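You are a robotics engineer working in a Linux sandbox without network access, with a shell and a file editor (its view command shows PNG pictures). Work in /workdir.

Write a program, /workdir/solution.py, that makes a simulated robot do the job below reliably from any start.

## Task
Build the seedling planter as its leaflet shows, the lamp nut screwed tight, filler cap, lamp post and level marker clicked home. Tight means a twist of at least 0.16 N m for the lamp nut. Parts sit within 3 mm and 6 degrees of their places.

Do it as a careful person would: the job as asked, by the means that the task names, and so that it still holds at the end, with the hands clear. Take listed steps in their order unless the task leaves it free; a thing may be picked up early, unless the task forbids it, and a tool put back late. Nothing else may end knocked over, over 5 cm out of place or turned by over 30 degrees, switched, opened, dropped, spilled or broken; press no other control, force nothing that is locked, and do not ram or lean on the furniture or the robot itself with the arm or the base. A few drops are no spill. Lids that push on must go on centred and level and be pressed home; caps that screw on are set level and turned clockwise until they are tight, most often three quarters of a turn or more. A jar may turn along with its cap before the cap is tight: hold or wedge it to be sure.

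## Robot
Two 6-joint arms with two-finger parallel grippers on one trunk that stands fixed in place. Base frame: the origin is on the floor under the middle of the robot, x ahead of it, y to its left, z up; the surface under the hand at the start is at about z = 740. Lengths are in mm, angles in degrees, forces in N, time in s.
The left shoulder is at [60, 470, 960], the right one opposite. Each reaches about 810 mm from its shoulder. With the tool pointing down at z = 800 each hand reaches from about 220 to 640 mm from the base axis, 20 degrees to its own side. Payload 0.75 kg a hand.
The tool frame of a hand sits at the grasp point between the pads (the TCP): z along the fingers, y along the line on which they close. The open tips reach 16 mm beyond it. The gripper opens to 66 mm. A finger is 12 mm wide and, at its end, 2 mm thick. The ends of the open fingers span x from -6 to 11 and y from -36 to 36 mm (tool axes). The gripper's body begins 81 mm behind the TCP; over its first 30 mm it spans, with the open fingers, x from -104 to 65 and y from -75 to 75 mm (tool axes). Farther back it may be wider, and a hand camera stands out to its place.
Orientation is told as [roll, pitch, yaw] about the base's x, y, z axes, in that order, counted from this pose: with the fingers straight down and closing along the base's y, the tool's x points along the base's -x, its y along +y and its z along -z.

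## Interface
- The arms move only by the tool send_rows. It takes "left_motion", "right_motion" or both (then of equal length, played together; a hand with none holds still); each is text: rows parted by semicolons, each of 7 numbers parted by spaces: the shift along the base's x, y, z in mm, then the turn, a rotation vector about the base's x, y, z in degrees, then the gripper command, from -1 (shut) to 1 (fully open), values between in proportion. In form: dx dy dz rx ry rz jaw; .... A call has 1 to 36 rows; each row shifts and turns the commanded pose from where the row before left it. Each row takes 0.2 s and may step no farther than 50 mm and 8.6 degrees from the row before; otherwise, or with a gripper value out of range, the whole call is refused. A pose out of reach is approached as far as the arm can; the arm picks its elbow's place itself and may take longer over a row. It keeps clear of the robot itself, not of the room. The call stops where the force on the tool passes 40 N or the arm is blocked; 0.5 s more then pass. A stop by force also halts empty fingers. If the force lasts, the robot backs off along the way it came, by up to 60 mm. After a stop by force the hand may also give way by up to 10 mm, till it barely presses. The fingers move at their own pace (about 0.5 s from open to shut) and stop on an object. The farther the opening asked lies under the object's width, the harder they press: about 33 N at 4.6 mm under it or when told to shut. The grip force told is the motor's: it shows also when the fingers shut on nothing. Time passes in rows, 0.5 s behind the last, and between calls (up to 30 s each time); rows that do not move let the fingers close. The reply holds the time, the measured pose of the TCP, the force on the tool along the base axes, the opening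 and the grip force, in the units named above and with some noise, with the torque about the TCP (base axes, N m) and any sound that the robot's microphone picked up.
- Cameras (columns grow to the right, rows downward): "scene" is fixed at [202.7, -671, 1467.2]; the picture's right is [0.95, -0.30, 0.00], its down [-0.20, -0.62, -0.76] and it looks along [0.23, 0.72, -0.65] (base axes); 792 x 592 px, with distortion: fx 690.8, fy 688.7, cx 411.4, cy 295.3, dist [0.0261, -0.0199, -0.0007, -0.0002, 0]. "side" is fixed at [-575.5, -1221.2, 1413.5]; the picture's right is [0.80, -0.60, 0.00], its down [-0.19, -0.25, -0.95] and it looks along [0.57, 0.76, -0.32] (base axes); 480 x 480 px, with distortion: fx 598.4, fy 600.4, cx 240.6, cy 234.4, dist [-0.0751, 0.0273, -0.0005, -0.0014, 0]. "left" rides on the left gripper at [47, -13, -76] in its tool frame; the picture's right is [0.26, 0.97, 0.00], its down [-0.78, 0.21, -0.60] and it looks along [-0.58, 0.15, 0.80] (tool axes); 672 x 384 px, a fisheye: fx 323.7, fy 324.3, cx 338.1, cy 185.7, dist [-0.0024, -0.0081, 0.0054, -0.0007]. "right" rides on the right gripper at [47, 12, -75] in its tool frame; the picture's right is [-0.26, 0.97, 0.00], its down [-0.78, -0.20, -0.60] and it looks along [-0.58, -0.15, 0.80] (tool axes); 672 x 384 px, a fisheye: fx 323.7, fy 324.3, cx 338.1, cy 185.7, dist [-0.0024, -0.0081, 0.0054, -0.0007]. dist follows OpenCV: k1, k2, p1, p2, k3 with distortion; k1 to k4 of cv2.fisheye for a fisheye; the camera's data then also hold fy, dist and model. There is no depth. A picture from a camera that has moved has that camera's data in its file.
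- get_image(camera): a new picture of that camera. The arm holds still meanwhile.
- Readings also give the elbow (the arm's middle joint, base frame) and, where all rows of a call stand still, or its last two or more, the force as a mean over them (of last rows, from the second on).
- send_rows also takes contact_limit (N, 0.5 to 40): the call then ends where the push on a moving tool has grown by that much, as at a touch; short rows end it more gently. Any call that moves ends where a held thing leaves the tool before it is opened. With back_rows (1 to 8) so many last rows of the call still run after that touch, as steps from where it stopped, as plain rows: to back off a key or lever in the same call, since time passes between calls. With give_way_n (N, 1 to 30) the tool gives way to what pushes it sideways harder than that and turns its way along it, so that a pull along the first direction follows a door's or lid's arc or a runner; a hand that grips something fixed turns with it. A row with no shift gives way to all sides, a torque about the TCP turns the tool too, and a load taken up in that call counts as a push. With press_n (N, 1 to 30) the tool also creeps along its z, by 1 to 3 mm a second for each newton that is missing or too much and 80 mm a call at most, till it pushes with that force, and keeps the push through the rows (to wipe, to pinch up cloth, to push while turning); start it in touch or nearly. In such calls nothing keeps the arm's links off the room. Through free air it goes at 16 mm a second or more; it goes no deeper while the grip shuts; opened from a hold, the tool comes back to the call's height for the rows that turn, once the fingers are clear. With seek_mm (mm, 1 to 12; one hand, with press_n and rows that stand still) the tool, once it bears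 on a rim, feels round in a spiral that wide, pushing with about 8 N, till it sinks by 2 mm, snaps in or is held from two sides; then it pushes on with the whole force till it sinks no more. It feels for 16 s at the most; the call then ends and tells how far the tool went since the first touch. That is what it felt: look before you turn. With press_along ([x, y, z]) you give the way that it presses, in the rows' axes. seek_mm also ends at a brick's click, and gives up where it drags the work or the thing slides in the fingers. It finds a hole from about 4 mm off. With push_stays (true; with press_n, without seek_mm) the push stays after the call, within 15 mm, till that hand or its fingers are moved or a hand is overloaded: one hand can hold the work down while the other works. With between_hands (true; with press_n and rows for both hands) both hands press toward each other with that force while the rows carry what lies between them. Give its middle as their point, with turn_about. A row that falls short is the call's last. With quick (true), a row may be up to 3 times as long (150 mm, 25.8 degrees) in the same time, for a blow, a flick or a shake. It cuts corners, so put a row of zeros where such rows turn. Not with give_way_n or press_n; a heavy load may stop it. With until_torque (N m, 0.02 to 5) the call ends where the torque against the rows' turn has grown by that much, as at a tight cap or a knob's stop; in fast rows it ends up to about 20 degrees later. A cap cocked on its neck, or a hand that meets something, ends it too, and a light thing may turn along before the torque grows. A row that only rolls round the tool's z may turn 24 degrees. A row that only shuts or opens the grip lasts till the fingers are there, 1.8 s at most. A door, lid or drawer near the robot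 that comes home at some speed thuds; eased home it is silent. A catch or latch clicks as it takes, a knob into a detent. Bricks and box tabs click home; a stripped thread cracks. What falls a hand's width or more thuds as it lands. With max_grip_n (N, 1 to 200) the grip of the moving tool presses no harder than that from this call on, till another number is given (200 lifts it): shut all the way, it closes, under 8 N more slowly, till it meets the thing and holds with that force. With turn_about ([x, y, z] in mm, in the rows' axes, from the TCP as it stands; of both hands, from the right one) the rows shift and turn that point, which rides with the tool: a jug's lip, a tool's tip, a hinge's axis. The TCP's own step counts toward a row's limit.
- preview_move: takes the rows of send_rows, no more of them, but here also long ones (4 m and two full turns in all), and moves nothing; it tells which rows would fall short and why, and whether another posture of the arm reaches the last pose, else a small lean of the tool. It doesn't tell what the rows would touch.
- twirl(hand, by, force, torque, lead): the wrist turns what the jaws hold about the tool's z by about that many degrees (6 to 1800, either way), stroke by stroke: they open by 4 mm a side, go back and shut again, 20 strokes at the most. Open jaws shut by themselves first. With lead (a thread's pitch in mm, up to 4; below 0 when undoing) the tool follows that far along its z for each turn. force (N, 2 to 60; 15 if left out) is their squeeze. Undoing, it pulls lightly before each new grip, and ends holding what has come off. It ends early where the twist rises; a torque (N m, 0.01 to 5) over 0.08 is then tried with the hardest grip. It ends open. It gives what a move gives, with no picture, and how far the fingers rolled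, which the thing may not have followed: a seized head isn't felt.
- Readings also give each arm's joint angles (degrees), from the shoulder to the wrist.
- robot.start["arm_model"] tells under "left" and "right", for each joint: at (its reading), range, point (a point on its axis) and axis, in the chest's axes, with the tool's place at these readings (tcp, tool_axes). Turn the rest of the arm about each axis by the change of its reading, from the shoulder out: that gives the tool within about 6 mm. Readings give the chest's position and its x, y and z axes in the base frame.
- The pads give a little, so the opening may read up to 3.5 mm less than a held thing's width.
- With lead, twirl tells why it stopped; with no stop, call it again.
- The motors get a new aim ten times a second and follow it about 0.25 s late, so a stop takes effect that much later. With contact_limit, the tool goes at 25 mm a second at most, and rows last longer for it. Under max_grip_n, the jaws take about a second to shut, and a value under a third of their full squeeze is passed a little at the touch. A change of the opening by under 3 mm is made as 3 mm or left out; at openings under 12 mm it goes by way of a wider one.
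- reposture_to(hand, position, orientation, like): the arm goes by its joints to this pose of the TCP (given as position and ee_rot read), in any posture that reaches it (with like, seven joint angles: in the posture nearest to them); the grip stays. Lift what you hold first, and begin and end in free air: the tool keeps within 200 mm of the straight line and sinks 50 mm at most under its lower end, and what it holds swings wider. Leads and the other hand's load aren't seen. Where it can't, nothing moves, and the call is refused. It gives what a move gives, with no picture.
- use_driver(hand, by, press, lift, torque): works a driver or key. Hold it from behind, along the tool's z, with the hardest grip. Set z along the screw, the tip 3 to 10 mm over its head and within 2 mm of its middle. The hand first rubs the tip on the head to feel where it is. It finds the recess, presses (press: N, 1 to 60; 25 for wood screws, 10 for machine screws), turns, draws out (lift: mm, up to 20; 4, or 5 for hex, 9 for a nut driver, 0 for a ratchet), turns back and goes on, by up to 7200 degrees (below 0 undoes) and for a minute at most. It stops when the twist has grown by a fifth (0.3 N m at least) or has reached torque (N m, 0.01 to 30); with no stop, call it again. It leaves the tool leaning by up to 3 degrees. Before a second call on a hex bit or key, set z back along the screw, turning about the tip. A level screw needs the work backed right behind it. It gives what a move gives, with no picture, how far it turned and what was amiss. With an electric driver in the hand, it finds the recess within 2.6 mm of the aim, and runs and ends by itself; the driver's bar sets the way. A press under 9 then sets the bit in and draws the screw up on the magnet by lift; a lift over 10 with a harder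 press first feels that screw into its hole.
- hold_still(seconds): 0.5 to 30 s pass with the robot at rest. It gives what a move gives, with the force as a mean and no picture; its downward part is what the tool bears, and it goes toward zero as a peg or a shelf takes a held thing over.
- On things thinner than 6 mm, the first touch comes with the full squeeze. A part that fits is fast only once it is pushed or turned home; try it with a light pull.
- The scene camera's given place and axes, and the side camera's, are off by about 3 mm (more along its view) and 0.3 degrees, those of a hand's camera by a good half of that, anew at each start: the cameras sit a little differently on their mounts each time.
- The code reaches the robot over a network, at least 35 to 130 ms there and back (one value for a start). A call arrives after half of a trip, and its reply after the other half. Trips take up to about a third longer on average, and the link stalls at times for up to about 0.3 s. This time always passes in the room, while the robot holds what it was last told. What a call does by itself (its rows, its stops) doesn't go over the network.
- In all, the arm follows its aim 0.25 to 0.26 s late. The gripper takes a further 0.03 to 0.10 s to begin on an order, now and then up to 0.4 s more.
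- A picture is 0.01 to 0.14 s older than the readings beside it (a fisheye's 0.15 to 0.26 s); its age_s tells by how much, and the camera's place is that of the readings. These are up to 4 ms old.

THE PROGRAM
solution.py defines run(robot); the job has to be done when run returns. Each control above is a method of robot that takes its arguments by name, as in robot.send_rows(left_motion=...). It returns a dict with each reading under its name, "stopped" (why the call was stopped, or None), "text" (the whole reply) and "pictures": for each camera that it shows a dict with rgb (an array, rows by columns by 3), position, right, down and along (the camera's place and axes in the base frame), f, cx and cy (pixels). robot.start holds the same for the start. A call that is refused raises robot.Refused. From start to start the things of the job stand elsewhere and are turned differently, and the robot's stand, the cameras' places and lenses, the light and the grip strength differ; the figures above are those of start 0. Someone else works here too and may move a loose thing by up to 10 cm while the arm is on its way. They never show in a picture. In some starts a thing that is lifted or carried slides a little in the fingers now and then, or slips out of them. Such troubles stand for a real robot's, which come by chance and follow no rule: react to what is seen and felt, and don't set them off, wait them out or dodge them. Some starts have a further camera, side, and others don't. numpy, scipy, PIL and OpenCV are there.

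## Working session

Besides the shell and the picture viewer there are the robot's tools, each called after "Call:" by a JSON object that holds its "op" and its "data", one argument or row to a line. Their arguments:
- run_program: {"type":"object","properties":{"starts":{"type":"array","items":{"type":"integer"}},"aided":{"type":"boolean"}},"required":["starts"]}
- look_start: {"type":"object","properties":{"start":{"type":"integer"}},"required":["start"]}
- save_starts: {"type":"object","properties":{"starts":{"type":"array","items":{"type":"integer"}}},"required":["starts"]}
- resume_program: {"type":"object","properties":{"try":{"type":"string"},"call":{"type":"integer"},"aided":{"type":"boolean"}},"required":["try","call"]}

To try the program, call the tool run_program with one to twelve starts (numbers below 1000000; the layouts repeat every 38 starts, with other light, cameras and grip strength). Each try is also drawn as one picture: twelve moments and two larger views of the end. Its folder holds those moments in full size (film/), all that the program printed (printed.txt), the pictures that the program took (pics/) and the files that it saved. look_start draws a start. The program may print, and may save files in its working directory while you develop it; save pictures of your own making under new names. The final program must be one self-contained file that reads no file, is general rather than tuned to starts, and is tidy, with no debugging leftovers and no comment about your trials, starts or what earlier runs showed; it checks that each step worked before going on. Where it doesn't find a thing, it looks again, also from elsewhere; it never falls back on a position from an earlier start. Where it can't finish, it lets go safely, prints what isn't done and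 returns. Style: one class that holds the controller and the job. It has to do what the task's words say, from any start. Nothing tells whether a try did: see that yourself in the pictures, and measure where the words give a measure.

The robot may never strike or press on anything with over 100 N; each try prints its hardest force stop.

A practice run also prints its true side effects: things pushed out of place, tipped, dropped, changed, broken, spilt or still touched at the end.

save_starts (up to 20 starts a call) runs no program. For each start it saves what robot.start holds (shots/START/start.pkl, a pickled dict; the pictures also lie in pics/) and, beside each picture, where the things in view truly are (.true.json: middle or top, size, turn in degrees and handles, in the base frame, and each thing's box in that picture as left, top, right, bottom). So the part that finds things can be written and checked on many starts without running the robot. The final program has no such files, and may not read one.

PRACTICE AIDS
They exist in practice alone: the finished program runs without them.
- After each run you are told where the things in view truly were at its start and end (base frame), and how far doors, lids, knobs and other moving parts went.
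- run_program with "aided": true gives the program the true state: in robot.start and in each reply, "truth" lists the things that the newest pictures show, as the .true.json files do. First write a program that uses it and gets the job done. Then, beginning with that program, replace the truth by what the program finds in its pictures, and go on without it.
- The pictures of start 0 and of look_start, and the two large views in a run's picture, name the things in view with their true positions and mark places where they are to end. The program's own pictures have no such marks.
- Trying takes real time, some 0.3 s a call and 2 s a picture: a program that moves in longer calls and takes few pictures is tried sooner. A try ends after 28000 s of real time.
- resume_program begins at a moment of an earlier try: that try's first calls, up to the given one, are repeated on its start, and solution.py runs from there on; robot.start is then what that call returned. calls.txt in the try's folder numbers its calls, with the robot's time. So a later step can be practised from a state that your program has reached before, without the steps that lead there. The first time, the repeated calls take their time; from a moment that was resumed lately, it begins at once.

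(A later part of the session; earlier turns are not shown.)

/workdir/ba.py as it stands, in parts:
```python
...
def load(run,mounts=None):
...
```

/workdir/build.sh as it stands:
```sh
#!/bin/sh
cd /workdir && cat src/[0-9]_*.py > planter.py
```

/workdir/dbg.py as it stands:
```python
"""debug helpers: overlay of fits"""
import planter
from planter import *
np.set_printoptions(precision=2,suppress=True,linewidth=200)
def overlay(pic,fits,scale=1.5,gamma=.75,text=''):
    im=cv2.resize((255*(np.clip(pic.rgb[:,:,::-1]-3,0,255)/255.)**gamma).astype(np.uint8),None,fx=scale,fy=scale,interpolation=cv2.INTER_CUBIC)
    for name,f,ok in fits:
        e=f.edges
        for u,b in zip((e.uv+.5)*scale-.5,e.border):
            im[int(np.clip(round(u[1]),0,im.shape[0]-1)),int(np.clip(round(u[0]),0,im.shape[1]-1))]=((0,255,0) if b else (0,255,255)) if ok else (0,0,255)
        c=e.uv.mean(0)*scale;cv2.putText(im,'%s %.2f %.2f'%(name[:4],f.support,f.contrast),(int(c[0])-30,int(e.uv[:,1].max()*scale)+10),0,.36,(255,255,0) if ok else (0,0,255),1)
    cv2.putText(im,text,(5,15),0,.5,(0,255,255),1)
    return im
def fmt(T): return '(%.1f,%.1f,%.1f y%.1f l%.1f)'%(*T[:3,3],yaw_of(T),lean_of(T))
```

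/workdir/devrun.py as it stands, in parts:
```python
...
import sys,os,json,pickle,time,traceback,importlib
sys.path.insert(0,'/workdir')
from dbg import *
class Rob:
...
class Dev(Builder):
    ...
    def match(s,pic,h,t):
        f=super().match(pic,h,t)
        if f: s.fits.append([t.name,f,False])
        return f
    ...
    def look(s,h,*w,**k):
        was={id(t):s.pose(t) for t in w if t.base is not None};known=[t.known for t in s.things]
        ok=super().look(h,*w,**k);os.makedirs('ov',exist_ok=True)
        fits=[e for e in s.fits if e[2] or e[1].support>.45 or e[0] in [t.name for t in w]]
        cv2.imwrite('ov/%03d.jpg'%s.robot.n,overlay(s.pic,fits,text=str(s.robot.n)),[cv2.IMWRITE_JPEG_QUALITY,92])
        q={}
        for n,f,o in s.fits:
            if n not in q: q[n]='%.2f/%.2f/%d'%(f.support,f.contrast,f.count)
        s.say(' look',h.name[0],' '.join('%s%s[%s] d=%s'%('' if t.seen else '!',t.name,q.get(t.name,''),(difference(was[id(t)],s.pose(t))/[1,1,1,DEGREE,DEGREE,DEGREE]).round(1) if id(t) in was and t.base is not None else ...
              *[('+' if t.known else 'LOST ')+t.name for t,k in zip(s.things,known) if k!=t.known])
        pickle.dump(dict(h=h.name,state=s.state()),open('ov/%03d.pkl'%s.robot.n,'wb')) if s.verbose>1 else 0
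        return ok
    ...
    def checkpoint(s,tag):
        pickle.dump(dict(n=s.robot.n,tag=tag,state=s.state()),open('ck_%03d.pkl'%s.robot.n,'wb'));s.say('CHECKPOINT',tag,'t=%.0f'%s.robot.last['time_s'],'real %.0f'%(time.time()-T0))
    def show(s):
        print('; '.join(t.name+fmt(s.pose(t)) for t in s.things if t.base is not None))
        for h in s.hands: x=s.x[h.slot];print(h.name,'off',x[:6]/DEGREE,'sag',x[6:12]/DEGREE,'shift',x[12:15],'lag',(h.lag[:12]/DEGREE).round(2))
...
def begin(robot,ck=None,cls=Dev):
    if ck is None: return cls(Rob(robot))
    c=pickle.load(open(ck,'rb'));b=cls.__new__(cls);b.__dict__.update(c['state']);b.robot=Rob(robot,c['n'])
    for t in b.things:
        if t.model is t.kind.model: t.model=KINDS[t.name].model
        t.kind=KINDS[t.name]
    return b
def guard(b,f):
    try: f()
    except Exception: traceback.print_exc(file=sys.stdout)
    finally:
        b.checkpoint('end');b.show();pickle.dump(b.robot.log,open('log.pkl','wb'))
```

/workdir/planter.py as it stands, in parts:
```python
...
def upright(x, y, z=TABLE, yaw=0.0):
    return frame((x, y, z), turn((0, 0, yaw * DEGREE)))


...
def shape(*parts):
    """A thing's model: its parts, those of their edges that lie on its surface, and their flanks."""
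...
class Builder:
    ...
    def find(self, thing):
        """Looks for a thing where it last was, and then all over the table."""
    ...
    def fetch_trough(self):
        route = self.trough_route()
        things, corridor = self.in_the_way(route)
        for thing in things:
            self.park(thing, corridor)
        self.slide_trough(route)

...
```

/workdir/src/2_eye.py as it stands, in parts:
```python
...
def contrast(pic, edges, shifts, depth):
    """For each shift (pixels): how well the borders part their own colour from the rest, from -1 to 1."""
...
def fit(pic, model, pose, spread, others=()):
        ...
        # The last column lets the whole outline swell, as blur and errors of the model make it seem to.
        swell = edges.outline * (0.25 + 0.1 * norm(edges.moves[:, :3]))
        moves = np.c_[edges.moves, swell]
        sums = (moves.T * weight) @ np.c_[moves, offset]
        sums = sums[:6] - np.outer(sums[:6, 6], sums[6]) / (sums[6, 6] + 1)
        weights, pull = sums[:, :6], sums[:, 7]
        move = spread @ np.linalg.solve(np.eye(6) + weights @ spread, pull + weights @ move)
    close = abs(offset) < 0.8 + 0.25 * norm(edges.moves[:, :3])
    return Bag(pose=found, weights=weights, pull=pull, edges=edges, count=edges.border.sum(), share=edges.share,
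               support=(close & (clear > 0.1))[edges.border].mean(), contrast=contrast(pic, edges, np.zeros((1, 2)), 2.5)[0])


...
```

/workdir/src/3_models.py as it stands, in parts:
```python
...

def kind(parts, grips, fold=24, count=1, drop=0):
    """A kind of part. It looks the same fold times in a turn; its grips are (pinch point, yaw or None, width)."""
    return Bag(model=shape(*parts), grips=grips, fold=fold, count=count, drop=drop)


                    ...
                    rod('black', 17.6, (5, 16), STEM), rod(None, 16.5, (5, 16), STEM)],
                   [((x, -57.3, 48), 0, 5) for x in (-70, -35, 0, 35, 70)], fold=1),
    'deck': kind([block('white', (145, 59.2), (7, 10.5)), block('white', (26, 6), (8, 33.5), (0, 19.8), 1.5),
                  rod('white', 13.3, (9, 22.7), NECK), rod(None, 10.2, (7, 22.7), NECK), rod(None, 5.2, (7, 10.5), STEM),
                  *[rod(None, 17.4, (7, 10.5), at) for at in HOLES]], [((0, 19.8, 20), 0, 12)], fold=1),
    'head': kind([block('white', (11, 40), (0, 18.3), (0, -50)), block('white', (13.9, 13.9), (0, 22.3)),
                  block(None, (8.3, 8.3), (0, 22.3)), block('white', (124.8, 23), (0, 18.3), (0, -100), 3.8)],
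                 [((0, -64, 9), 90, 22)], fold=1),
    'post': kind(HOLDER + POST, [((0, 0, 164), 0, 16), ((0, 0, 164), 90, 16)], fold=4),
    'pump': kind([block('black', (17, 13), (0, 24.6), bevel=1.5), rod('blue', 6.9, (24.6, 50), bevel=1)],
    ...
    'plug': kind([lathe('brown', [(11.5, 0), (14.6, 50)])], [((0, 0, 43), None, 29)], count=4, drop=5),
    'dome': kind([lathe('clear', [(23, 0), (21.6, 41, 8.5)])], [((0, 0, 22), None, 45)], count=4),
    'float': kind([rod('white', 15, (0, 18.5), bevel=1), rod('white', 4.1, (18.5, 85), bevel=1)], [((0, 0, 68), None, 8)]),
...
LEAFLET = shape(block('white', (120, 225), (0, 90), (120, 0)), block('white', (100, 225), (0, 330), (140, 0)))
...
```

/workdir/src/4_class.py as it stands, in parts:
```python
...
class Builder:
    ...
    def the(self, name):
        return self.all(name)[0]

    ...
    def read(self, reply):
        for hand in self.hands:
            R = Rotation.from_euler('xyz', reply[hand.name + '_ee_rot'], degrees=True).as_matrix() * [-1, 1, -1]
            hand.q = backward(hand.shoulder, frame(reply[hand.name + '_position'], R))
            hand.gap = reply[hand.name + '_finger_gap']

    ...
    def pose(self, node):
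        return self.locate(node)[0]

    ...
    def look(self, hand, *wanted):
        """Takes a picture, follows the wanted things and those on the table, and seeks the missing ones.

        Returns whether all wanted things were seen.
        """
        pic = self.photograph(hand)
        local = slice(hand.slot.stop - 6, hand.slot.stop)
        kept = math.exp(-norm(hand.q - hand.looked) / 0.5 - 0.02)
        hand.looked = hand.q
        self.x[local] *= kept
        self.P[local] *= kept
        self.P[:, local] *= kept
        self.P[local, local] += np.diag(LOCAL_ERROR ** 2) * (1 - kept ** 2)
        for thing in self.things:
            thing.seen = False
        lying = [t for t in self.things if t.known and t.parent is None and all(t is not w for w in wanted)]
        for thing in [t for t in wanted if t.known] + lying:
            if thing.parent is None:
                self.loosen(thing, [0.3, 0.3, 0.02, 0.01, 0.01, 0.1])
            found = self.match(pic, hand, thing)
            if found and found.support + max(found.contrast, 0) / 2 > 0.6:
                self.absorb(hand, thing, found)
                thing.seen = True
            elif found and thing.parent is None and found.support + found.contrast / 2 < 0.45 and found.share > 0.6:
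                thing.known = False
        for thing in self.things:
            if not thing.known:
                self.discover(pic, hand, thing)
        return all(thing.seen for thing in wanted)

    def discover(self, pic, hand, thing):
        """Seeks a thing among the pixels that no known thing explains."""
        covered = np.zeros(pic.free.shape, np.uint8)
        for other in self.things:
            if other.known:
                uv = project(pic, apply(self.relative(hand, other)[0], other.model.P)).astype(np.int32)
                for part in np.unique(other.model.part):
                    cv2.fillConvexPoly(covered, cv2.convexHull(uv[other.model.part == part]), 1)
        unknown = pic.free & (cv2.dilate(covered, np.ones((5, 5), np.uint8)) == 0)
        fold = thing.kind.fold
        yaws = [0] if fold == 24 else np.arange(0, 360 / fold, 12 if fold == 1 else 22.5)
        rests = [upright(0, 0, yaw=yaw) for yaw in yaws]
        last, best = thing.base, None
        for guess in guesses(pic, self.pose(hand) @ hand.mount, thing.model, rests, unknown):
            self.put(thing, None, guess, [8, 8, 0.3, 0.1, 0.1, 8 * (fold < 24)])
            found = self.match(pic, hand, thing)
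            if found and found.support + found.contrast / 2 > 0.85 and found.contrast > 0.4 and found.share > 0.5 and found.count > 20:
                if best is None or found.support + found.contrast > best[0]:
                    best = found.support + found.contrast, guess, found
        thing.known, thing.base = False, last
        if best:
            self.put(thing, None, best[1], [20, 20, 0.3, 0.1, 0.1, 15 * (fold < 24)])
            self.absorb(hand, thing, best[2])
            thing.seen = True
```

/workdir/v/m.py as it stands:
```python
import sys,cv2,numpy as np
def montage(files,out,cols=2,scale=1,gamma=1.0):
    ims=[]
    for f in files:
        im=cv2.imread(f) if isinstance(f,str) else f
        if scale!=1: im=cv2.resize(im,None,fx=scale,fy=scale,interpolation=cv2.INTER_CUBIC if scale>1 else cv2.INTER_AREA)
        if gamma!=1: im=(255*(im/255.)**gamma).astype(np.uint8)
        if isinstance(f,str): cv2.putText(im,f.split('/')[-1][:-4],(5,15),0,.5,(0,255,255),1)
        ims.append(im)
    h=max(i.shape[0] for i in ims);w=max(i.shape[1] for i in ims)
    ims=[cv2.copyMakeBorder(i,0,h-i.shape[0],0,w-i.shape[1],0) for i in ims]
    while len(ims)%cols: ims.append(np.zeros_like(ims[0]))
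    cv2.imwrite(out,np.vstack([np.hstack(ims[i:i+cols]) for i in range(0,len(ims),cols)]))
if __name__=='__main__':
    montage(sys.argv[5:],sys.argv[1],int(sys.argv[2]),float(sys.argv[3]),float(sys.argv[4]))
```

```bash
cd /workdir && python - <<'E'
s=open('src/3_models.py').read()
s=s.replace('''def kind(parts, grips, fold=24, count=1, drop=0):
    """A kind of part. It looks the same fold times in a turn; its grips are (pinch point, yaw or None, width)."""
    return Bag(model=shape(*parts), grips=grips, fold=fold, count=count, drop=drop)''','''def kind(parts, grips, fold=24, count=1, drop=0, sure=1.0):
    """A kind of part: it looks the same fold times in a turn, and a fit that scores sure is taken to be it.

    Its grips are (pinch point, yaw or None, width).
    """
    return Bag(model=shape(*parts), grips=grips, fold=fold, count=count, drop=drop, sure=sure)''')
s=s.replace("for x in (-70, -35, 0, 35, 70)], fold=1)","for x in (-70, -35, 0, 35, 70)], fold=1, sure=1.1)")
s=s.replace("[((0, 19.8, 20), 0, 12)], fold=1)","[((0, 19.8, 20), 0, 12)], fold=1, sure=1.1)")
s=s.replace("[((0, -64, 9), 90, 22)], fold=1)","[((0, -64, 9), 90, 22)], fold=1, sure=1.1)")
s=s.replace("((0, 0, 164), 90, 16)], fold=4)","((0, 0, 164), 90, 16)], fold=4, sure=0.9)")
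s=s.replace("None, 45)], count=4)","None, 45)], count=4, sure=0.6)")
open('src/3_models.py','w').write(s)
s=open('src/2_eye.py').read()
s=s.replace("""    return Bag(pose=found, weights=weights, pull=pull, edges=edges, count=edges.border.sum(), share=edges.share,
               support=(close & (clear > 0.1))[edges.border].mean(), contrast=contrast(pic, edges, np.zeros((1, 2)), 2.5)[0])
""","""    support, parting = (close & (clear > 0.1))[edges.border].mean(), contrast(pic, edges, np.zeros((1, 2)), 2.5)[0]
    return Bag(pose=found, weights=weights, pull=pull, edges=edges, count=edges.border.sum(), share=edges.share,
               support=support, contrast=parting, score=support + max(parting, 0) / 2)
""")
open('src/2_eye.py','w').write(s)
s=open('src/4_class.py').read()
s=s.replace("found and found.support + max(found.contrast, 0) / 2 > 0.6:","found and found.score > 0.25 + 0.4 * thing.kind.sure:")
s=s.replace("found.support + found.contrast / 2 < 0.45 and","found.score < 0.5 * thing.kind.sure and")
s=s.replace("""            if found and found.support + found.contrast / 2 > 0.85 and found.contrast > 0.4 and found.share > 0.5 and found.count > 20:
                if best is None or found.support + found.contrast > best[0]:
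                    best = found.support + found.contrast, guess, found
""","""            if found and found.score > (best[0] if best else thing.kind.sure) and found.share > 0.5 and found.count > 20:
                best = found.score, guess, found
""")
open('src/4_class.py','w').write(s)
s=open('devrun.py').read()
s=s.replace("b.robot=Rob(robot,c['n'])","b.robot=Rob(robot,c.get('n') or int(os.path.basename(ck)[-7:-4]))")
s=s.replace("if n not in q: q[n]=","if n not in q: q[n]=")
s=s.replace("if f: s.fits.append([t.name,f,False])","if f: s.fits.append([t.name,f,False]);f.t=t")
s=s.replace("""            if n not in q: q[n]='%.2f/%.2f/%d'%(f.support,f.contrast,f.count)""","""            if o or id(f.t) not in q: q[id(f.t)]='%.2f/%.2f/%d'%(f.support,f.contrast,f.count)""")
s=s.replace("q.get(t.name,'')","q.get(id(t),'')")
open('devrun.py','w').write(s)
E
./build.sh; cat > solution.py <<'E'
import sys;sys.path.insert(0,'/workdir')
from devrun import *
def run(robot):
    b=begin(robot,'/workdir/runs/008_start1/ov/026.pkl');b.verbose=2
    def f():
        for t in b.things:
            if not t.known: b.find(t)
        b.floor=0
        trough = b.pose(b.the('trough'))
        b.fixtures.append((LEAFLET, upright(max(trough[0, 3] + 110, 705), trough[1, 3])))
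        b.show();b.checkpoint('survey')
        b.fetch_trough()
    guard(b,f)
E
```

```text
(no output)
```

Call:
{"op": "resume_program", "data": {
  "try": "008_start1",
  "call": 26,
  "aided": true
}}

```text
start 1: the program ran to its end; ended at 181 s after 72 calls; force stops 0; side effects: none; picture: runs/009_start1/film.png
truly, at the start (base frame, mm): planter trough middle [574.0, 36.0, 771.0], turned -99.0 degrees; water pump middle [397.0, 163.0, 765.0], turned -114.0 degrees; level float middle [413.0, 79.0, 782.0], turned -77.0 degrees; planter deck middle [548.0, 278.0, 757.0], turned 5.0 degrees; net pot middle [342.0, 301.0, 760.0], turned -106.0 degrees; seedling plug middle [372.0, 385.0, 770.0], turned -111.0 degrees; grow dome middle [338.0, -269.0, 760.0], turned -130.0 degrees; net pot middle [489.0, 405.0, 760.0], turned -110.0 degrees; seedling plug middle [528.0, 489.0, 770.0], turned -38.0 degrees; grow dome middle [416.0, -371.0, 760.0], turned -126.0 degrees; net pot middle [596.0, 399.0, 760.0], turned -66.0 degrees; seedling plug middle [607.0, 509.0, 770.0], turned -2.0 degrees; grow dome middle [567.0, -377.0, 760.0], turned -73.0 degrees; net pot middle [777.0, 364.0, 760.0], turned -95.0 degrees; seedling plug middle [694.0, 472.0, 770.0], turned 53.0 degrees; grow dome middle [752.0, -351.0, 760.0], turned -87.0 degrees
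truly, at the end (base frame, mm): planter trough middle [455.0, 26.0, 771.0], turned -144.0 degrees; water pump middle [397.0, 163.0, 765.0], turned -114.0 degrees; level float middle [287.0, 139.0, 782.0], turned -76.0 degrees; planter deck middle [548.0, 278.0, 757.0], turned 5.0 degrees; net pot middle [342.0, 301.0, 760.0], turned -106.0 degrees; seedling plug middle [372.0, 385.0, 770.0], turned -111.0 degrees; grow dome middle [338.0, -269.0, 760.0], turned -130.0 degrees; net pot middle [489.0, 405.0, 760.0], turned -110.0 degrees; seedling plug middle [528.0, 489.0, 770.0], turned -38.0 degrees; grow dome middle [416.0, -371.0, 760.0], turned -126.0 degrees; net pot middle [596.0, 399.0, 760.0], turned -66.0 degrees; seedling plug middle [607.0, 509.0, 770.0], turned -2.0 degrees; grow dome middle [567.0, -377.0, 760.0], turned -73.0 degrees; net pot middle [777.0, 364.0, 760.0], turned -95.0 degrees; seedling plug middle [694.0, 472.0, 770.0], turned 53.0 degrees; grow dome middle [752.0, -351.0, 760.0], turned -87.0 degrees
4 -11.2  22.1   1.3   1.4  75.9] err [ 1.59 -0.01 -0.17  0.23 -0.35 -4.13] tcp [13.   8.6  0.7] C
#86    drive l 3 mv [-1.6  0.1  0.2 -0.2  0.3  4.1] err [ 1.62 -0.07 -0.15  0.12 -0.3  -4.56] tcp [12.9  8.6  1.2] C
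#87  grip 23 gap 23.4 F 0.1
#88    drive l 4 mv [ 0.4 -1.8 -2.7  0.2  4.4 -0.2] err [-0.03  0.13  0.72  0.04 -0.37 -0.04] tcp [-2.   2.  -4.6] C
#89    drive l 7 mv [ -8.9 -10.3   0.3   7.4   2.3 -11.1] err [-0.02  0.32 -0.04 -0.03 -0.09  0.  ] tcp [-0.1 -0.3 -2.7] 
#90  look l !trough[0.10/0.02/152] d=[0. 0. 0. 0. 0. 0.]
#91    drive l 17 mv [ 10.4  -0.1  -9.4  -0.    9.2 110.3] err [ 0.01 -0.66 -0.05 -0.05  0.43 -0.23] tcp [-1.1  0.9  6.4] 
#92  look l !trough[0.12/0.07/270] d=[0. 0. 0. 0. 0. 0.] LOST trough LOST dome
#93    drive l 9 mv [ 23.4   5.9   4.4 -29.8  -4.3  48. ] err [-0.01  0.09 -0.02  0.11 -0.29 -0.12] tcp [ 1.  -0.1 -1. ] 
#94  look l !trough[0.73/0.59/266] d=[0. 0. 0. 0. 0. 0.] LOST cap
#95    drive l 15 mv [-31.5   2.7 -15.2  29.7   7.   44.4] err [-0.02  0.21  0.05 -0.05  0.    0.12] tcp [-0.4 -0.  -2.4] 
#96  look l !trough[0.63/0.62/120] d=[0. 0. 0. 0. 0. 0.] +cap
#97    drive l 22 mv [  18.7  -19.2   38.9   -7.5  -33.3 -118.3] err [-0.07  0.5  -0.55  0.14  0.45  0.13] tcp [ 0.5 -0.7 -1.8] 
#98  look l trough[0.89/0.68/233] d=[-27.1  -7.5   0.1  -0.   -0.1  29.5] +trough
#98 CHECKPOINT end t=181 real 222
trough(437.5,39.1,740.1 y-144.4 l0.1); deck(541.3,277.6,739.9 y4.8 l0.1); head(527.1,-289.4,740.3 y179.7 l0.0); post(679.3,-298.3,739.8 y-0.5 l0.2); pump(390.0,162.6,740.0 y66.3 l0.1); pot(335.3,300.2,740.1 y-0.0 l0.0); pot(590.1,398.5,739.7 y-0.0 l0.0); pot(482.7,405.1,740.0 y-0.0 l0.0); pot(771.0,363.5,739.7 y0.0 l0.0); plug(365.9,385.7,740.0 y0.0 l0.0); plug(602.2,509.6,740.3 y-0.0 l0.0); plug(688.6,471.2,740.1 y-0.0 l0.0); plug(521.5,488.4,740.0 y-0.0 l0.0); dome(407.9,-373.9,739.9 y-0.0 l0.0); dome(744.3,-353.2,739.9 y0.0 l0.0); dome(558.8,-379.5,740.0 y-0.0 l0.0); dome(329.2,-268.9,740.0 y0.0 l0.0); float(279.9,138.0,740.1 y-0.0 l0.0); cap(279.2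,-132.3,740.0 y-0.0 l0.0); nut(391.1,-145.9,740.0 y-0.0 l0.0); marker(315.3,-186.0,740.0 y-0.0 l0.0)
left off [0.07 0.15 0.3  0.03 2.36 0.68] sag [ 0.    0.   -0.03  0.03 -0.04  0.  ] shift [ 3.16 -0.69  2.17] lag [-0.08 -0.16 -0.03 -0.6  -0.29 -0.3   0.15  1.15  0.21  0.08  0.12  0.19]
right off [ 0.06  0.28 -0.29 -0.83  2.15 -1.87] sag [ 0.    0.   -0.05  0.02 -0.16  0.  ] shift [-2.45  0.1   1.21] lag [-0.08 -0.14 -0.07 -0.54 -0.26 -0.3   0.11  0.85  0.31  0.16  0.12  0.19]
```

```bash
cd /workdir && cut -c1-200 runs/009_start1/printed.txt | head -90
```

```text
#27    drive l 7 mv [-10.6 -32.9  31.1   0.3 -12.9 -10.6] err [-0.23 -0.16  0.1   0.24 -0.27 -0.46] tcp [ 0.3 -0.2  0.2] 
#28    drive r 8 mv [  6.1  30.  -33.8  -0.    4.1   6. ] err [-0.22  0.01  0.36  0.15 -0.28 -0.04] tcp [-0.3 -1.1 -1.9] 
#29  look r !dome[] d=
#30    drive r 10 mv [-17.8  21.9 -26.5   9.9  -6.7 -60.1] err [ 0.02 -0.21  0.06 -0.02 -0.31 -0.07] tcp [0.8 0.1 1.9] 
#31  look r !dome[0.00/-0.01/15] d=
#32    drive r 17 mv [ 13.6 -27.4  33.4 -10.1   5.8 -84.1] err [ 0.1  -0.01  0.17 -0.13 -0.02  0.55] tcp [-0.8  0.  -0.8] 
#33  look r dome[0.42/0.44/74] d= +dome
trough(549.5,36.8,740.0 y-99.0 l0.1); deck(541.5,277.7,740.1 y4.7 l0.0); head(526.6,-290.6,740.3 y179.7 l0.0); post(678.5,-298.1,739.8 y-0.8 l0.2); pump(390.0,162.5,740.0 y66.2 l0.0); pot(335.7,300.4,
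left off [ 0.04 -0.15 -0.01 -0.03  2.71  0.71] sag [ 0.    0.02  0.01 -0.   -0.02  0.  ] shift [ 4.24 -0.77  0.67] lag [-0.08 -0.18 -0.07 -0.59 -0.29 -0.3   0.13  1.21  0.42  0.13  0.2   0.14]
right off [ 0.06  0.26  0.04 -0.86  1.73 -1.83] sag [ 0.   -0.01 -0.01  0.06 -0.07  0.  ] shift [-2.3  -0.3   3.27] lag [-0.08 -0.14 -0.09 -0.53 -0.25 -0.3   0.11  0.92  0.42  0.13  0.17  0.14]
#33 CHECKPOINT survey t=54 real 54
#33 PICK float (406.7,77.4,739.9 y-0.0 l0.0) left cost 0.0 tilt 0 [-48.  42. -18.   0.  63. -94.]
#34    drive r 22 mv [ -2.1 -23.6  25.3   0.1  -1.8 137.5] err [-0.12 -0.56  0.05  0.06 -0.17 -0.26] tcp [ 0.1 -0.3  2.1] 
#35    drive l 14 mv [-36.5  61.6 -58.   -0.2  -3.4 -81.4] err [ 0.08 -0.04  0.11 -0.27 -0.4   0.29] tcp [ 0.5 -0.8 -0.2] 
#36  look l float[0.81/0.82/74] d=[ 0. -0.  0.  0. -0. -0.]
#37    drive l 4 mv [ 0.   2.1  1.5  0.2 -3.3 -0.1] err [-0.05 -0.27  0.23 -0.06 -0.08  0.08] tcp [-0.7 -0.1  1.4] 
#38    drive l 4 mv [ 0.   1.9  0.7  0.1 -2.5 -0.1] err [ 0.05  0.08 -0.13 -0.08  0.13  0.19] tcp [ 0.3  0.1 -0.1] 
#39    drive l 1 mv [-0.1  0.2  0.3  0.1 -0.5 -0.2] err [ 0.04  0.02 -0.06 -0.07 -0.09  0.17] tcp [ 0.5 -0.3  0.1] 
#40  grip 0 gap 6.8 F 33.5
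#41    drive l 3 mv [-0.  -1.8 -1.1  0.   2.9 -0. ] err [-0.07  0.14  0.36  0.1  -0.29 -0.11] tcp [-1.1  0.7 -3. ] C
#42    drive l 8 mv [ -7.8 -21.1  37.2  -0.2 -16.2  -7.7] err [-0.04 -0.04  0.29 -0.2  -0.52 -0.13] tcp [-0.7 -0.4 -0.9] 
#43  look l float[1.00/0.92/46] d=[-1.   0.6  1.2  1.7 -0.8 -0.1]
#44    drive l 5 mv [ 1.3  2.3  1.6 -2.  -4.6  2.8] err [-0.14 -0.22 -0.28 -0.04  0.46 -0.11] tcp [-0.4 -1.4  2.6] C
#45  grip 26 gap 25.6 F 0.0
#46    drive l 4 mv [ 0.1 -3.7 -1.2  0.2  4.9 -0.1] err [ 0.02 -0.11  0.17 -0.01 -0.07  0.13] tcp [-0.3  0.6  0. ] C
#46 PICK cap (399.8,10.8,740.1 y-0.0 l0.0) right cost 0.2 tilt 10 [ 51.  58. -36.  10.  61. 124.]
#47    drive l 12 mv [ 43.1 -41.   17.4   2.3  24.5  86.4] err [-0.06 -0.08  0.07  0.16 -0.14 -0.02] tcp [0.2 0.3 0. ] 
#48    drive r 17 mv [ 39.6  74.7 -70.5   8.9  -9.3 111.4] err [ 0.04 -0.43  0.39 -0.01 -0.18 -0.12] tcp [-0.4  0.   2.4] 
#49  look r cap[0.87/0.61/54] d=[-0.1 -0.1  0.  -0.   0.   0. ]
#50    drive r 4 mv [ 0.4  3.5 -1.1 -0.  -2.3  0.2] err [-0.01  0.27 -0.48  0.01  0.4  -0.09] tcp [ 0.1  0.2 -0.4] 
#51    drive r 4 mv [ 0.3  2.1 -0.4  0.1 -1.9  0.1] err [ 0.02  0.46 -0.88 -0.12  0.3   0.11] tcp [ 1.4  1.5 -0.2] 
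#52    drive r 1 mv [ 0.  -0.1  0.7  0.1 -0.5 -0.1] err [-0.    0.17  0.07 -0.14  0.26  0.19] tcp [-0.9 -1.7 -2.3] 
#53    drive r 1 mv [ 0.  -0.2 -0.1  0.1 -0.3 -0.2] err [ 0.05  0.06  0.19 -0.13 -0.63  0.24] tcp [ 0.6  0.6 -1.5] 
#54    drive r 1 mv [-0.  -0.1 -0.2  0.1  0.6 -0.2] err [ 0.04  0.    0.43 -0.07 -0.22  0.17] tcp [-1.1 -1.2 -2.3] 
#55    drive r 1 mv [-0.  -0.  -0.4  0.1  0.2 -0.2] err [ 0.02 -0.   -0.24 -0.11  0.46  0.17] tcp [-0.2 -0.3  1. ] 
#56  grip 0 gap 31.7 F 33.4
#57    drive r 3 mv [ 0.  -2.2 -0.1 -0.2  2.3  0.4] err [-0.06  0.51 -0.24  0.18  0.14 -0.24] tcp [-0.5 -0.6 -3.9] C
#58    drive r 9 mv [ -0.  -29.5  58.3   5.7 -26.1 -22.7] err [ 0.05  0.01  0.12  0.08 -0.36 -0.11] tcp [-0.   0.4 -0.4] 
#59  look r cap[0.94/0.80/35] d=[ 1.4  0.8  1.2  0.2 -1.7  0.1]
#60    drive r 5 mv [-0.5  3.8 -1.   1.8 -0.8 -1.9] err [ 0.03 -0.65  0.43  0.38 -0.22 -0.31] tcp [-0.6  0.4  3.3] C
#61  grip 50 gap 49.3 F 0.1
#62    drive r 4 mv [-0.8 -4.3  0.1 -1.4  4.2  1.1] err [ 0.09 -0.03 -0.04 -0.23 -0.18  0.41] tcp [0.5 0.6 0.3] C
#62 PICK marker (437.9,-119.8,740.2 y0.0 l0.0) right cost 0.0 tilt 0 [ 43.  48. -17.   1.  57. -15.]
#63    drive r 20 mv [  -7.4   16.9  -38.4  -15.1   22.4 -116.5] err [ 0.05  0.    0.16  0.03 -0.02  0.19] tcp [-1.  -0.2 -0.8] 
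#64  look r marker[0.73/0.80/30] d=[-0.   0.3  0.  -0.  -0.  -0. ]
#65    drive r 4 mv [ 0.   2.7  0.4 -0.2 -3.2 -0.1] err [ 0.11 -0.02 -0.07 -0.3   0.04  0.05] tcp [0.2 0.3 0.5] 
#66    drive r 4 mv [-0.1  2.   0.2  0.3 -2.2 -0. ] err [ 0.01 -0.05  0.07 -0.2   0.05 -0.12] tcp [ 0.  -0.7  0.1] 
#67    drive r 1 mv [-0.   0.4 -0.1  0.2 -0.4  0.1] err [-0.05 -0.07  0.15  0.09 -0.15 -0.14] tcp [ 0.  -0.3 -0. ] 
#68  grip 0 gap 15.1 F 32.9
#69    drive r 3 mv [-0.  -2.3 -0.2 -0.   2.5  0. ] err [-0.05  0.33 -0.24  0.13  0.15  0.21] tcp [-0.  -0.1 -1.9] C
#70    drive r 9 mv [  5.1 -20.   39.4  -0.4 -19.4   4.9] err [-0.01  0.27 -0.03 -0.07 -0.21  0.06] tcp [ 0.2 -0.1 -1.7] 
#71  look r marker[0.85/0.67/13] d=[-0.3 -0.8 -0.1 -1.  -1.4  0. ]
#72    drive r 4 mv [-0.9  3.  -0.2  2.7 -2.6 -3. ] err [ 0.06 -0.36  0.22  0.17 -0.19 -0.07] tcp [-0.4  0.7  1.8] C
#73  grip 33 gap 33.1 F 0.0
#74    drive r 4 mv [-0.1 -4.3 -0.2 -0.2  4.5  0.2] err [ 0.07  0.1   0.04  0.23 -0.1  -0.27] tcp [-0.9  0.5 -0.8] C
#74 PICK trough (549.1,37.0,740.0 y-98.8 l0.1) left cost 0.2 tilt 10 [ -41.   59.  -46.   -9.   69. -121.]
#75    drive r 12 mv [-35.3 -46.8  14.2  -3.   32.6  27. ] err [ 0.25 -0.36 -0.08 -0.24 -0.13  0.36] tcp [0.6 0.4 2. ] 
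#76    drive l 16 mv [ -29.1   77.9  -83.2   -8.7    0.3 -108.6] err [-0.07 -0.15 -0.07  0.12  0.2   0.08] tcp [-0.3 -0.1  1.8] 
#77  look l trough[0.97/0.76/99] d=[ 0.2  0.4 -0.   0.  -0.  -0.2]
#78    drive l 4 mv [-0.3  2.5  0.8 -0.3 -3.1  0.3] err [ 0.05  0.26 -0.2  -0.1   0.36  0.06] tcp [-0.6  0.7 -1.7] 
#79    drive l 4 mv [-0.3  1.7  0.   0.  -2.1 -0.1] err [ 0.04  0.54 -1.23 -0.05  0.32  0.01] tcp [ 2.4 -1.9  1.1] 
#80    drive l 1 mv [-0.1 -0.2  1.2  0.  -0.6 -0. ] err [-0.02  0.22 -0.86  0.16  0.71 -0.1 ] tcp [ 0.7 -0.5  2. ] 
#81    drive l 1 mv [ 0.  -0.2  0.9 -0.2 -0.7  0.1] err [-0.16  0.14 -0.34  0.15  0.26 -0.17] tcp [-0.7 -1.1  0.2] 
#82    drive l 1 mv [ 0.2 -0.1  0.3 -0.2 -0.3  0.2] err [-0.13  0.12  0.11  0.06  0.14 -0.14] tcp [-1.8  0.  -2. ] 
#83    drive l 1 mv [ 0.1 -0.1 -0.1 -0.1 -0.1  0.1] err [-0.09  0.06 -0.31  0.11  0.18 -0.09] tcp [ 0.  -0.9  0.9] 
#84  grip 0 gap 5.8 F 33.2
#85    drive l 15 mv [ -5.4 -11.2  22.1   1.3   1.4  75.9] err [ 1.59 -0.01 -0.17  0.23 -0.35 -4.13] tcp [13.   8.6  0.7] C
#86    drive l 3 mv [-1.6  0.1  0.2 -0.2  0.3  4.1] err [ 1.62 -0.07 -0.15  0.12 -0.3  -4.56] tcp [12.9  8.6  1.2] C
#87  grip 23 gap 23.4 F 0.1
#88    drive l 4 mv [ 0.4 -1.8 -2.7  0.2  4.4 -0.2] err [-0.03  0.13  0.72  0.04 -0.37 -0.04] tcp [-2.   2.  -4.6] C
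#89    drive l 7 mv [ -8.9 -10.3   0.3   7.4   2.3 -11.1] err [-0.02  0.32 -0.04 -0.03 -0.09  0.  ] tcp [-0.1 -0.3 -2.7] 
#90  look l !trough[0.10/0.02/152] d=[0. 0. 0. 0. 0. 0.]
#91    drive l 17 mv [ 10.4  -0.1  -9.4  -0.    9.2 110.3] err [ 0.01 -0.66 -0.05 -0.05  0.43 -0.23] tcp [-1.1  0.9  6.4] 
#92  look l !trough[0.12/0.07/270] d=[0. 0. 0. 0. 0. 0.] LOST trough LOST dome
#93    drive l 9 mv [ 23.4   5.9   4.4 -29.8  -4.3  48. ] err [-0.01  0.09 -0.02  0.11 -0.29 -0.12] tcp [ 1.  -0.1 -1. ] 
#94  look l !trough[0.73/0.59/266] d=[0. 0. 0. 0. 0. 0.] LOST cap
#95    drive l 15 mv [-31.5   2.7 -15.2  29.7   7.   44.4] err [-0.02  0.21  0.05 -0.05  0.    0.12] tcp [-0.4 -0.  -2.4] 
#96  look l !trough[0.63/0.62/120] d=[0. 0. 0. 0. 0. 0.] +cap
#97    drive l 22 mv [  18.7  -19.2   38.9   -7.5  -33.3 -118.3] err [-0.07  0.5  -0.55  0.14  0.45  0.13] tcp [ 0.5 -0.7 -1.8] 
#98  look l trough[0.89/0.68/233] d=[-27.1  -7.5   0.1  -0.   -0.1  29.5] +trough
#98 CHECKPOINT end t=181 real 222
trough(437.5,39.1,740.1 y-144.4 l0.1); deck(541.3,277.6,739.9 y4.8 l0.1); head(527.1,-289.4,740.3 y179.7 l0.0); post(679.3,-298.3,739.8 y-0.5 l0.2); pump(390.0,162.6,740.0 y66.3 l0.1); pot(335.3,300.2
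left off [0.07 0.15 0.3  0.03 2.36 0.68] sag [ 0.    0.   -0.03  0.03 -0.04  0.  ] shift [ 3.16 -0.69  2.17] lag [-0.08 -0.16 -0.03 -0.6  -0.29 -0.3   0.15  1.15  0.21  0.08  0.12  0.19]
right off [ 0.06  0.28 -0.29 -0.83  2.15 -1.87] sag [ 0.    0.   -0.05  0.02 -0.16  0.  ] shift [-2.45  0.1   1.21] lag [-0.08 -0.14 -0.07 -0.54 -0.26 -0.3   0.11  0.85  0.31  0.16  0.12  0.19]
```

View /workdir/runs/009_start1/film.png

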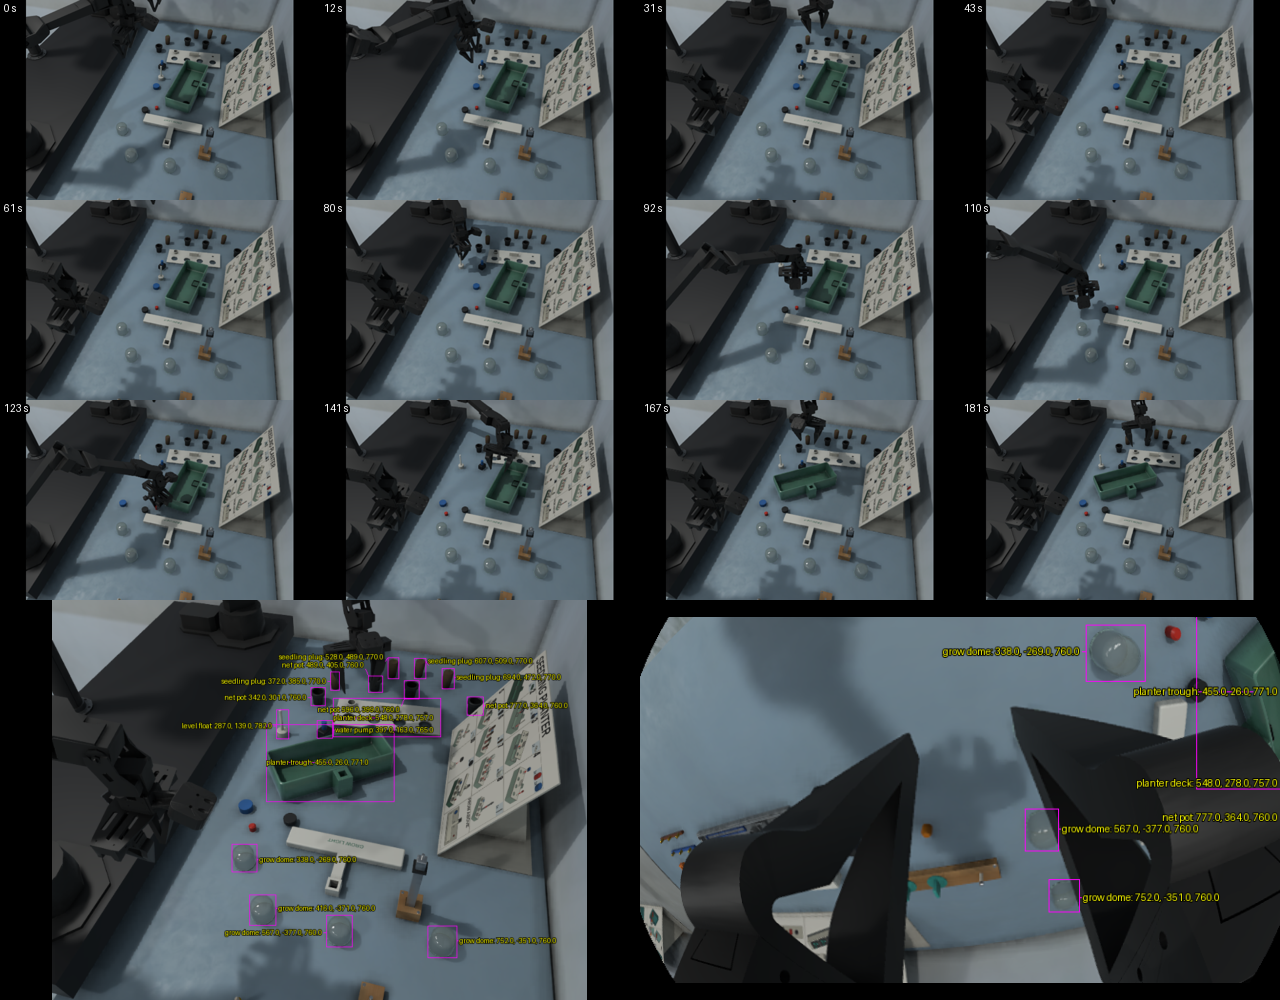

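```bash
cd /workdir && python - <<'E'
import pickle,numpy as np
L=pickle.load(open('runs/009_start1/log.pkl','rb'))
for l in L:
    if 78<=l['n']<=89 and l['name']=='send_rows':
        r=l['r'];print(l['n'],r['time_s'],r['left_position'],r['left_ee_rot'],'F',r['left_contact_force'],'T',r['left_ft_torque'],r['left_finger_gap'],r['left_grip_force'],r['left_joint angles'])
        if l['n'] in(85,86): print(r['text'])
E
ls runs/009_start1/film; python v/m.py v/a.png 2 0.9 1 runs/009_start1/ov/{036,043,059,071,077,090}.jpg
```

```text
78 142.8 [496.8, 51.1, 819.4] [-1.7, 11.2, 81.6] F [-6.3, 7.3, 4.4] T [0.22, 0.17, -0.02] 23.4 0.0 [41.0, 57.1, 0.0, 44.1, 9.0, 71.5, 120.4]
79 144.5 [499.4, 45.2, 803.5] [-2.4, 11.6, 81.5] F [2.1, -1.3, 3.3] T [0.22, 0.24, -0.06] 23.4 0.2 [41.3, 59.3, 0.0, 42.9, 9.0, 69.7, 120.4]
80 145.7 [497.6, 46.1, 801.5] [-2.1, 11.2, 81.5] F [22.1, -19.3, -3.5] T [0.19, 0.32, -0.04] 23.4 0.0 [41.4, 59.3, 0.0, 43.2, 8.8, 69.8, 120.6]
81 146.9 [496.2, 45.5, 799.7] [-2.1, 11.2, 81.5] F [20.0, -17.2, -3.9] T [0.21, 0.3, -0.07] 23.4 0.1 [41.5, 59.2, 0.0, 43.6, 8.8, 69.4, 120.6]
82 148.2 [495.1, 46.6, 797.5] [-1.8, 11.1, 81.6] F [13.2, -13.3, -3.7] T [0.16, 0.12, -0.02] 23.4 0.0 [41.5, 59.2, 0.0, 44.1, 8.9, 69.2, 120.6]
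83 149.4 [496.9, 45.7, 800.4] [-2.2, 11.3, 81.5] F [-5.3, 4.9, -6.5] T [-0.2, -0.26, 0.1] 23.4 0.1 [41.4, 59.1, 0.0, 43.7, 8.9, 69.3, 120.5]
84 150.8 [497.4, 45.4, 800.7] [-2.3, 11.4, 81.5] F [21.0, -19.0, 0.2] T [0.58, 0.34, -0.03] 5.8 33.2 [41.4, 59.1, 0.0, 43.7, 8.9, 69.3, 120.5]
85 154.8 [413.0, 80.1, 799.5] [-1.5, 7.6, 6.2] F [8.1, 1.8, 5.0] T [-0.53, 0.02, 1.29] 16.6 33.0 [45.2, 47.9, 0.0, 65.6, 7.4, 70.3, 48.7]
time_s: 154.8
left_position: [413.0, 80.1, 799.5]
left_ee_rot: [-1.5, 7.6, 6.2]
left_contact_force: [8.1, 1.8, 5.0]
left_ft_torque: [-0.53, 0.02, 1.29]
left_finger_gap: 16.6
left_grip_force: 33.0
left_joint angles: [45.2, 47.9, 0.0, 65.6, 7.4, 70.3, 48.7]
left_elbow: [245.0, 284.0, 1117.1]
right_position: [295.8, -419.8, 989.0]
right_ee_rot: [0.9, -2.1, -2.3]
right_contact_force: [5.0, 1.2, -1.1]
right_ft_torque: [0.07, -0.07, -0.01]
right_finger_gap: 33.1
right_grip_force: 0.2
right_joint angles: [11.7, -22.1, 0.0, 126.0, 0.4, 74.0, 13.9]
right_elbow: [2.9, -482.0, 1259.9]
left joints allow a turn about the tool's z of: [220.0, -130.0]
chest position: [-0.0, -0.1, 960.2]
chest axes: [[1.0, 0.0, -0.0001], [0.0, 1.0, -0.0001], [0.0001, 0.0001, 1.0]]
86 156.5 [412.9, 80.1, 799.5] [-1.5, 7.7, 6.7] F [-2.0, 11.8, 2.5] T [-1.02, -0.72, 1.44] 16.6 32.7 [45.2, 47.9, 0.0, 65.6, 7.4, 70.3, 49.2]
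time_s: 156.5
left_position: [412.9, 80.1, 799.5]
left_ee_rot: [-1.5, 7.7, 6.7]
left_contact_force: [-2.0, 11.8, 2.5]
left_ft_torque: [-1.02, -0.72, 1.44]
left_finger_gap: 16.6
left_grip_force: 32.7
left_joint angles: [45.2, 47.9, 0.0, 65.6, 7.4, 70.3, 49.2]
left_elbow: [245.0, 284.0, 1117.1]
right_position: [295.8, -419.8, 989.0]
right_ee_rot: [0.9, -2.1, -2.3]
right_contact_force: [5.1, 0.6, -0.8]
right_ft_torque: [0.0, -0.1, -0.03]
right_finger_gap: 33.1
right_grip_force: 0.0
right_joint angles: [11.7, -22.2, 0.0, 126.0, 0.3, 74.0, 13.9]
right_elbow: [2.9, -482.0, 1259.9]
left joints allow a turn about the tool's z of: [220.0, -130.0]
chest position: [-0.0, -0.1, 960.2]
chest axes: [[1.0, 0.0, -0.0001], [0.0, 1.0, -0.0001], [0.0001, 0.0001, 1.0]]
87 157.7 [399.2, 71.4, 798.4] [-1.6, 8.2, 0.4] F [-5.2, 6.5, 3.1] T [-0.2, -0.29, 0.05] 23.4 0.1 [46.9, 48.1, 0.0, 65.6, 7.6, 70.9, 44.6]
88 159.5 [402.4, 73.4, 823.3] [-1.2, 8.5, 0.5] F [0.7, -1.4, -7.6] T [-0.28, -0.23, 0.09] 23.4 0.2 [46.5, 46.5, 0.0, 63.5, 7.4, 75.1, 44.8]
89 162.0 [360.5, 33.5, 912.9] [-2.0, -1.4, 0.6] F [9.9, -14.2, -2.5] T [-0.34, -0.18, -0.01] 65.5 0.1 [55.5, 36.5, 0.0, 63.7, 0.0, 77.4, 56.0]
00_0s.png
01_12s.png
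02_31s.png
03_43s.png
04_61s.png
05_80s.png
06_92s.png
07_110s.png
08_123s.png
09_141s.png
10_167s.png
11_181s.png
```

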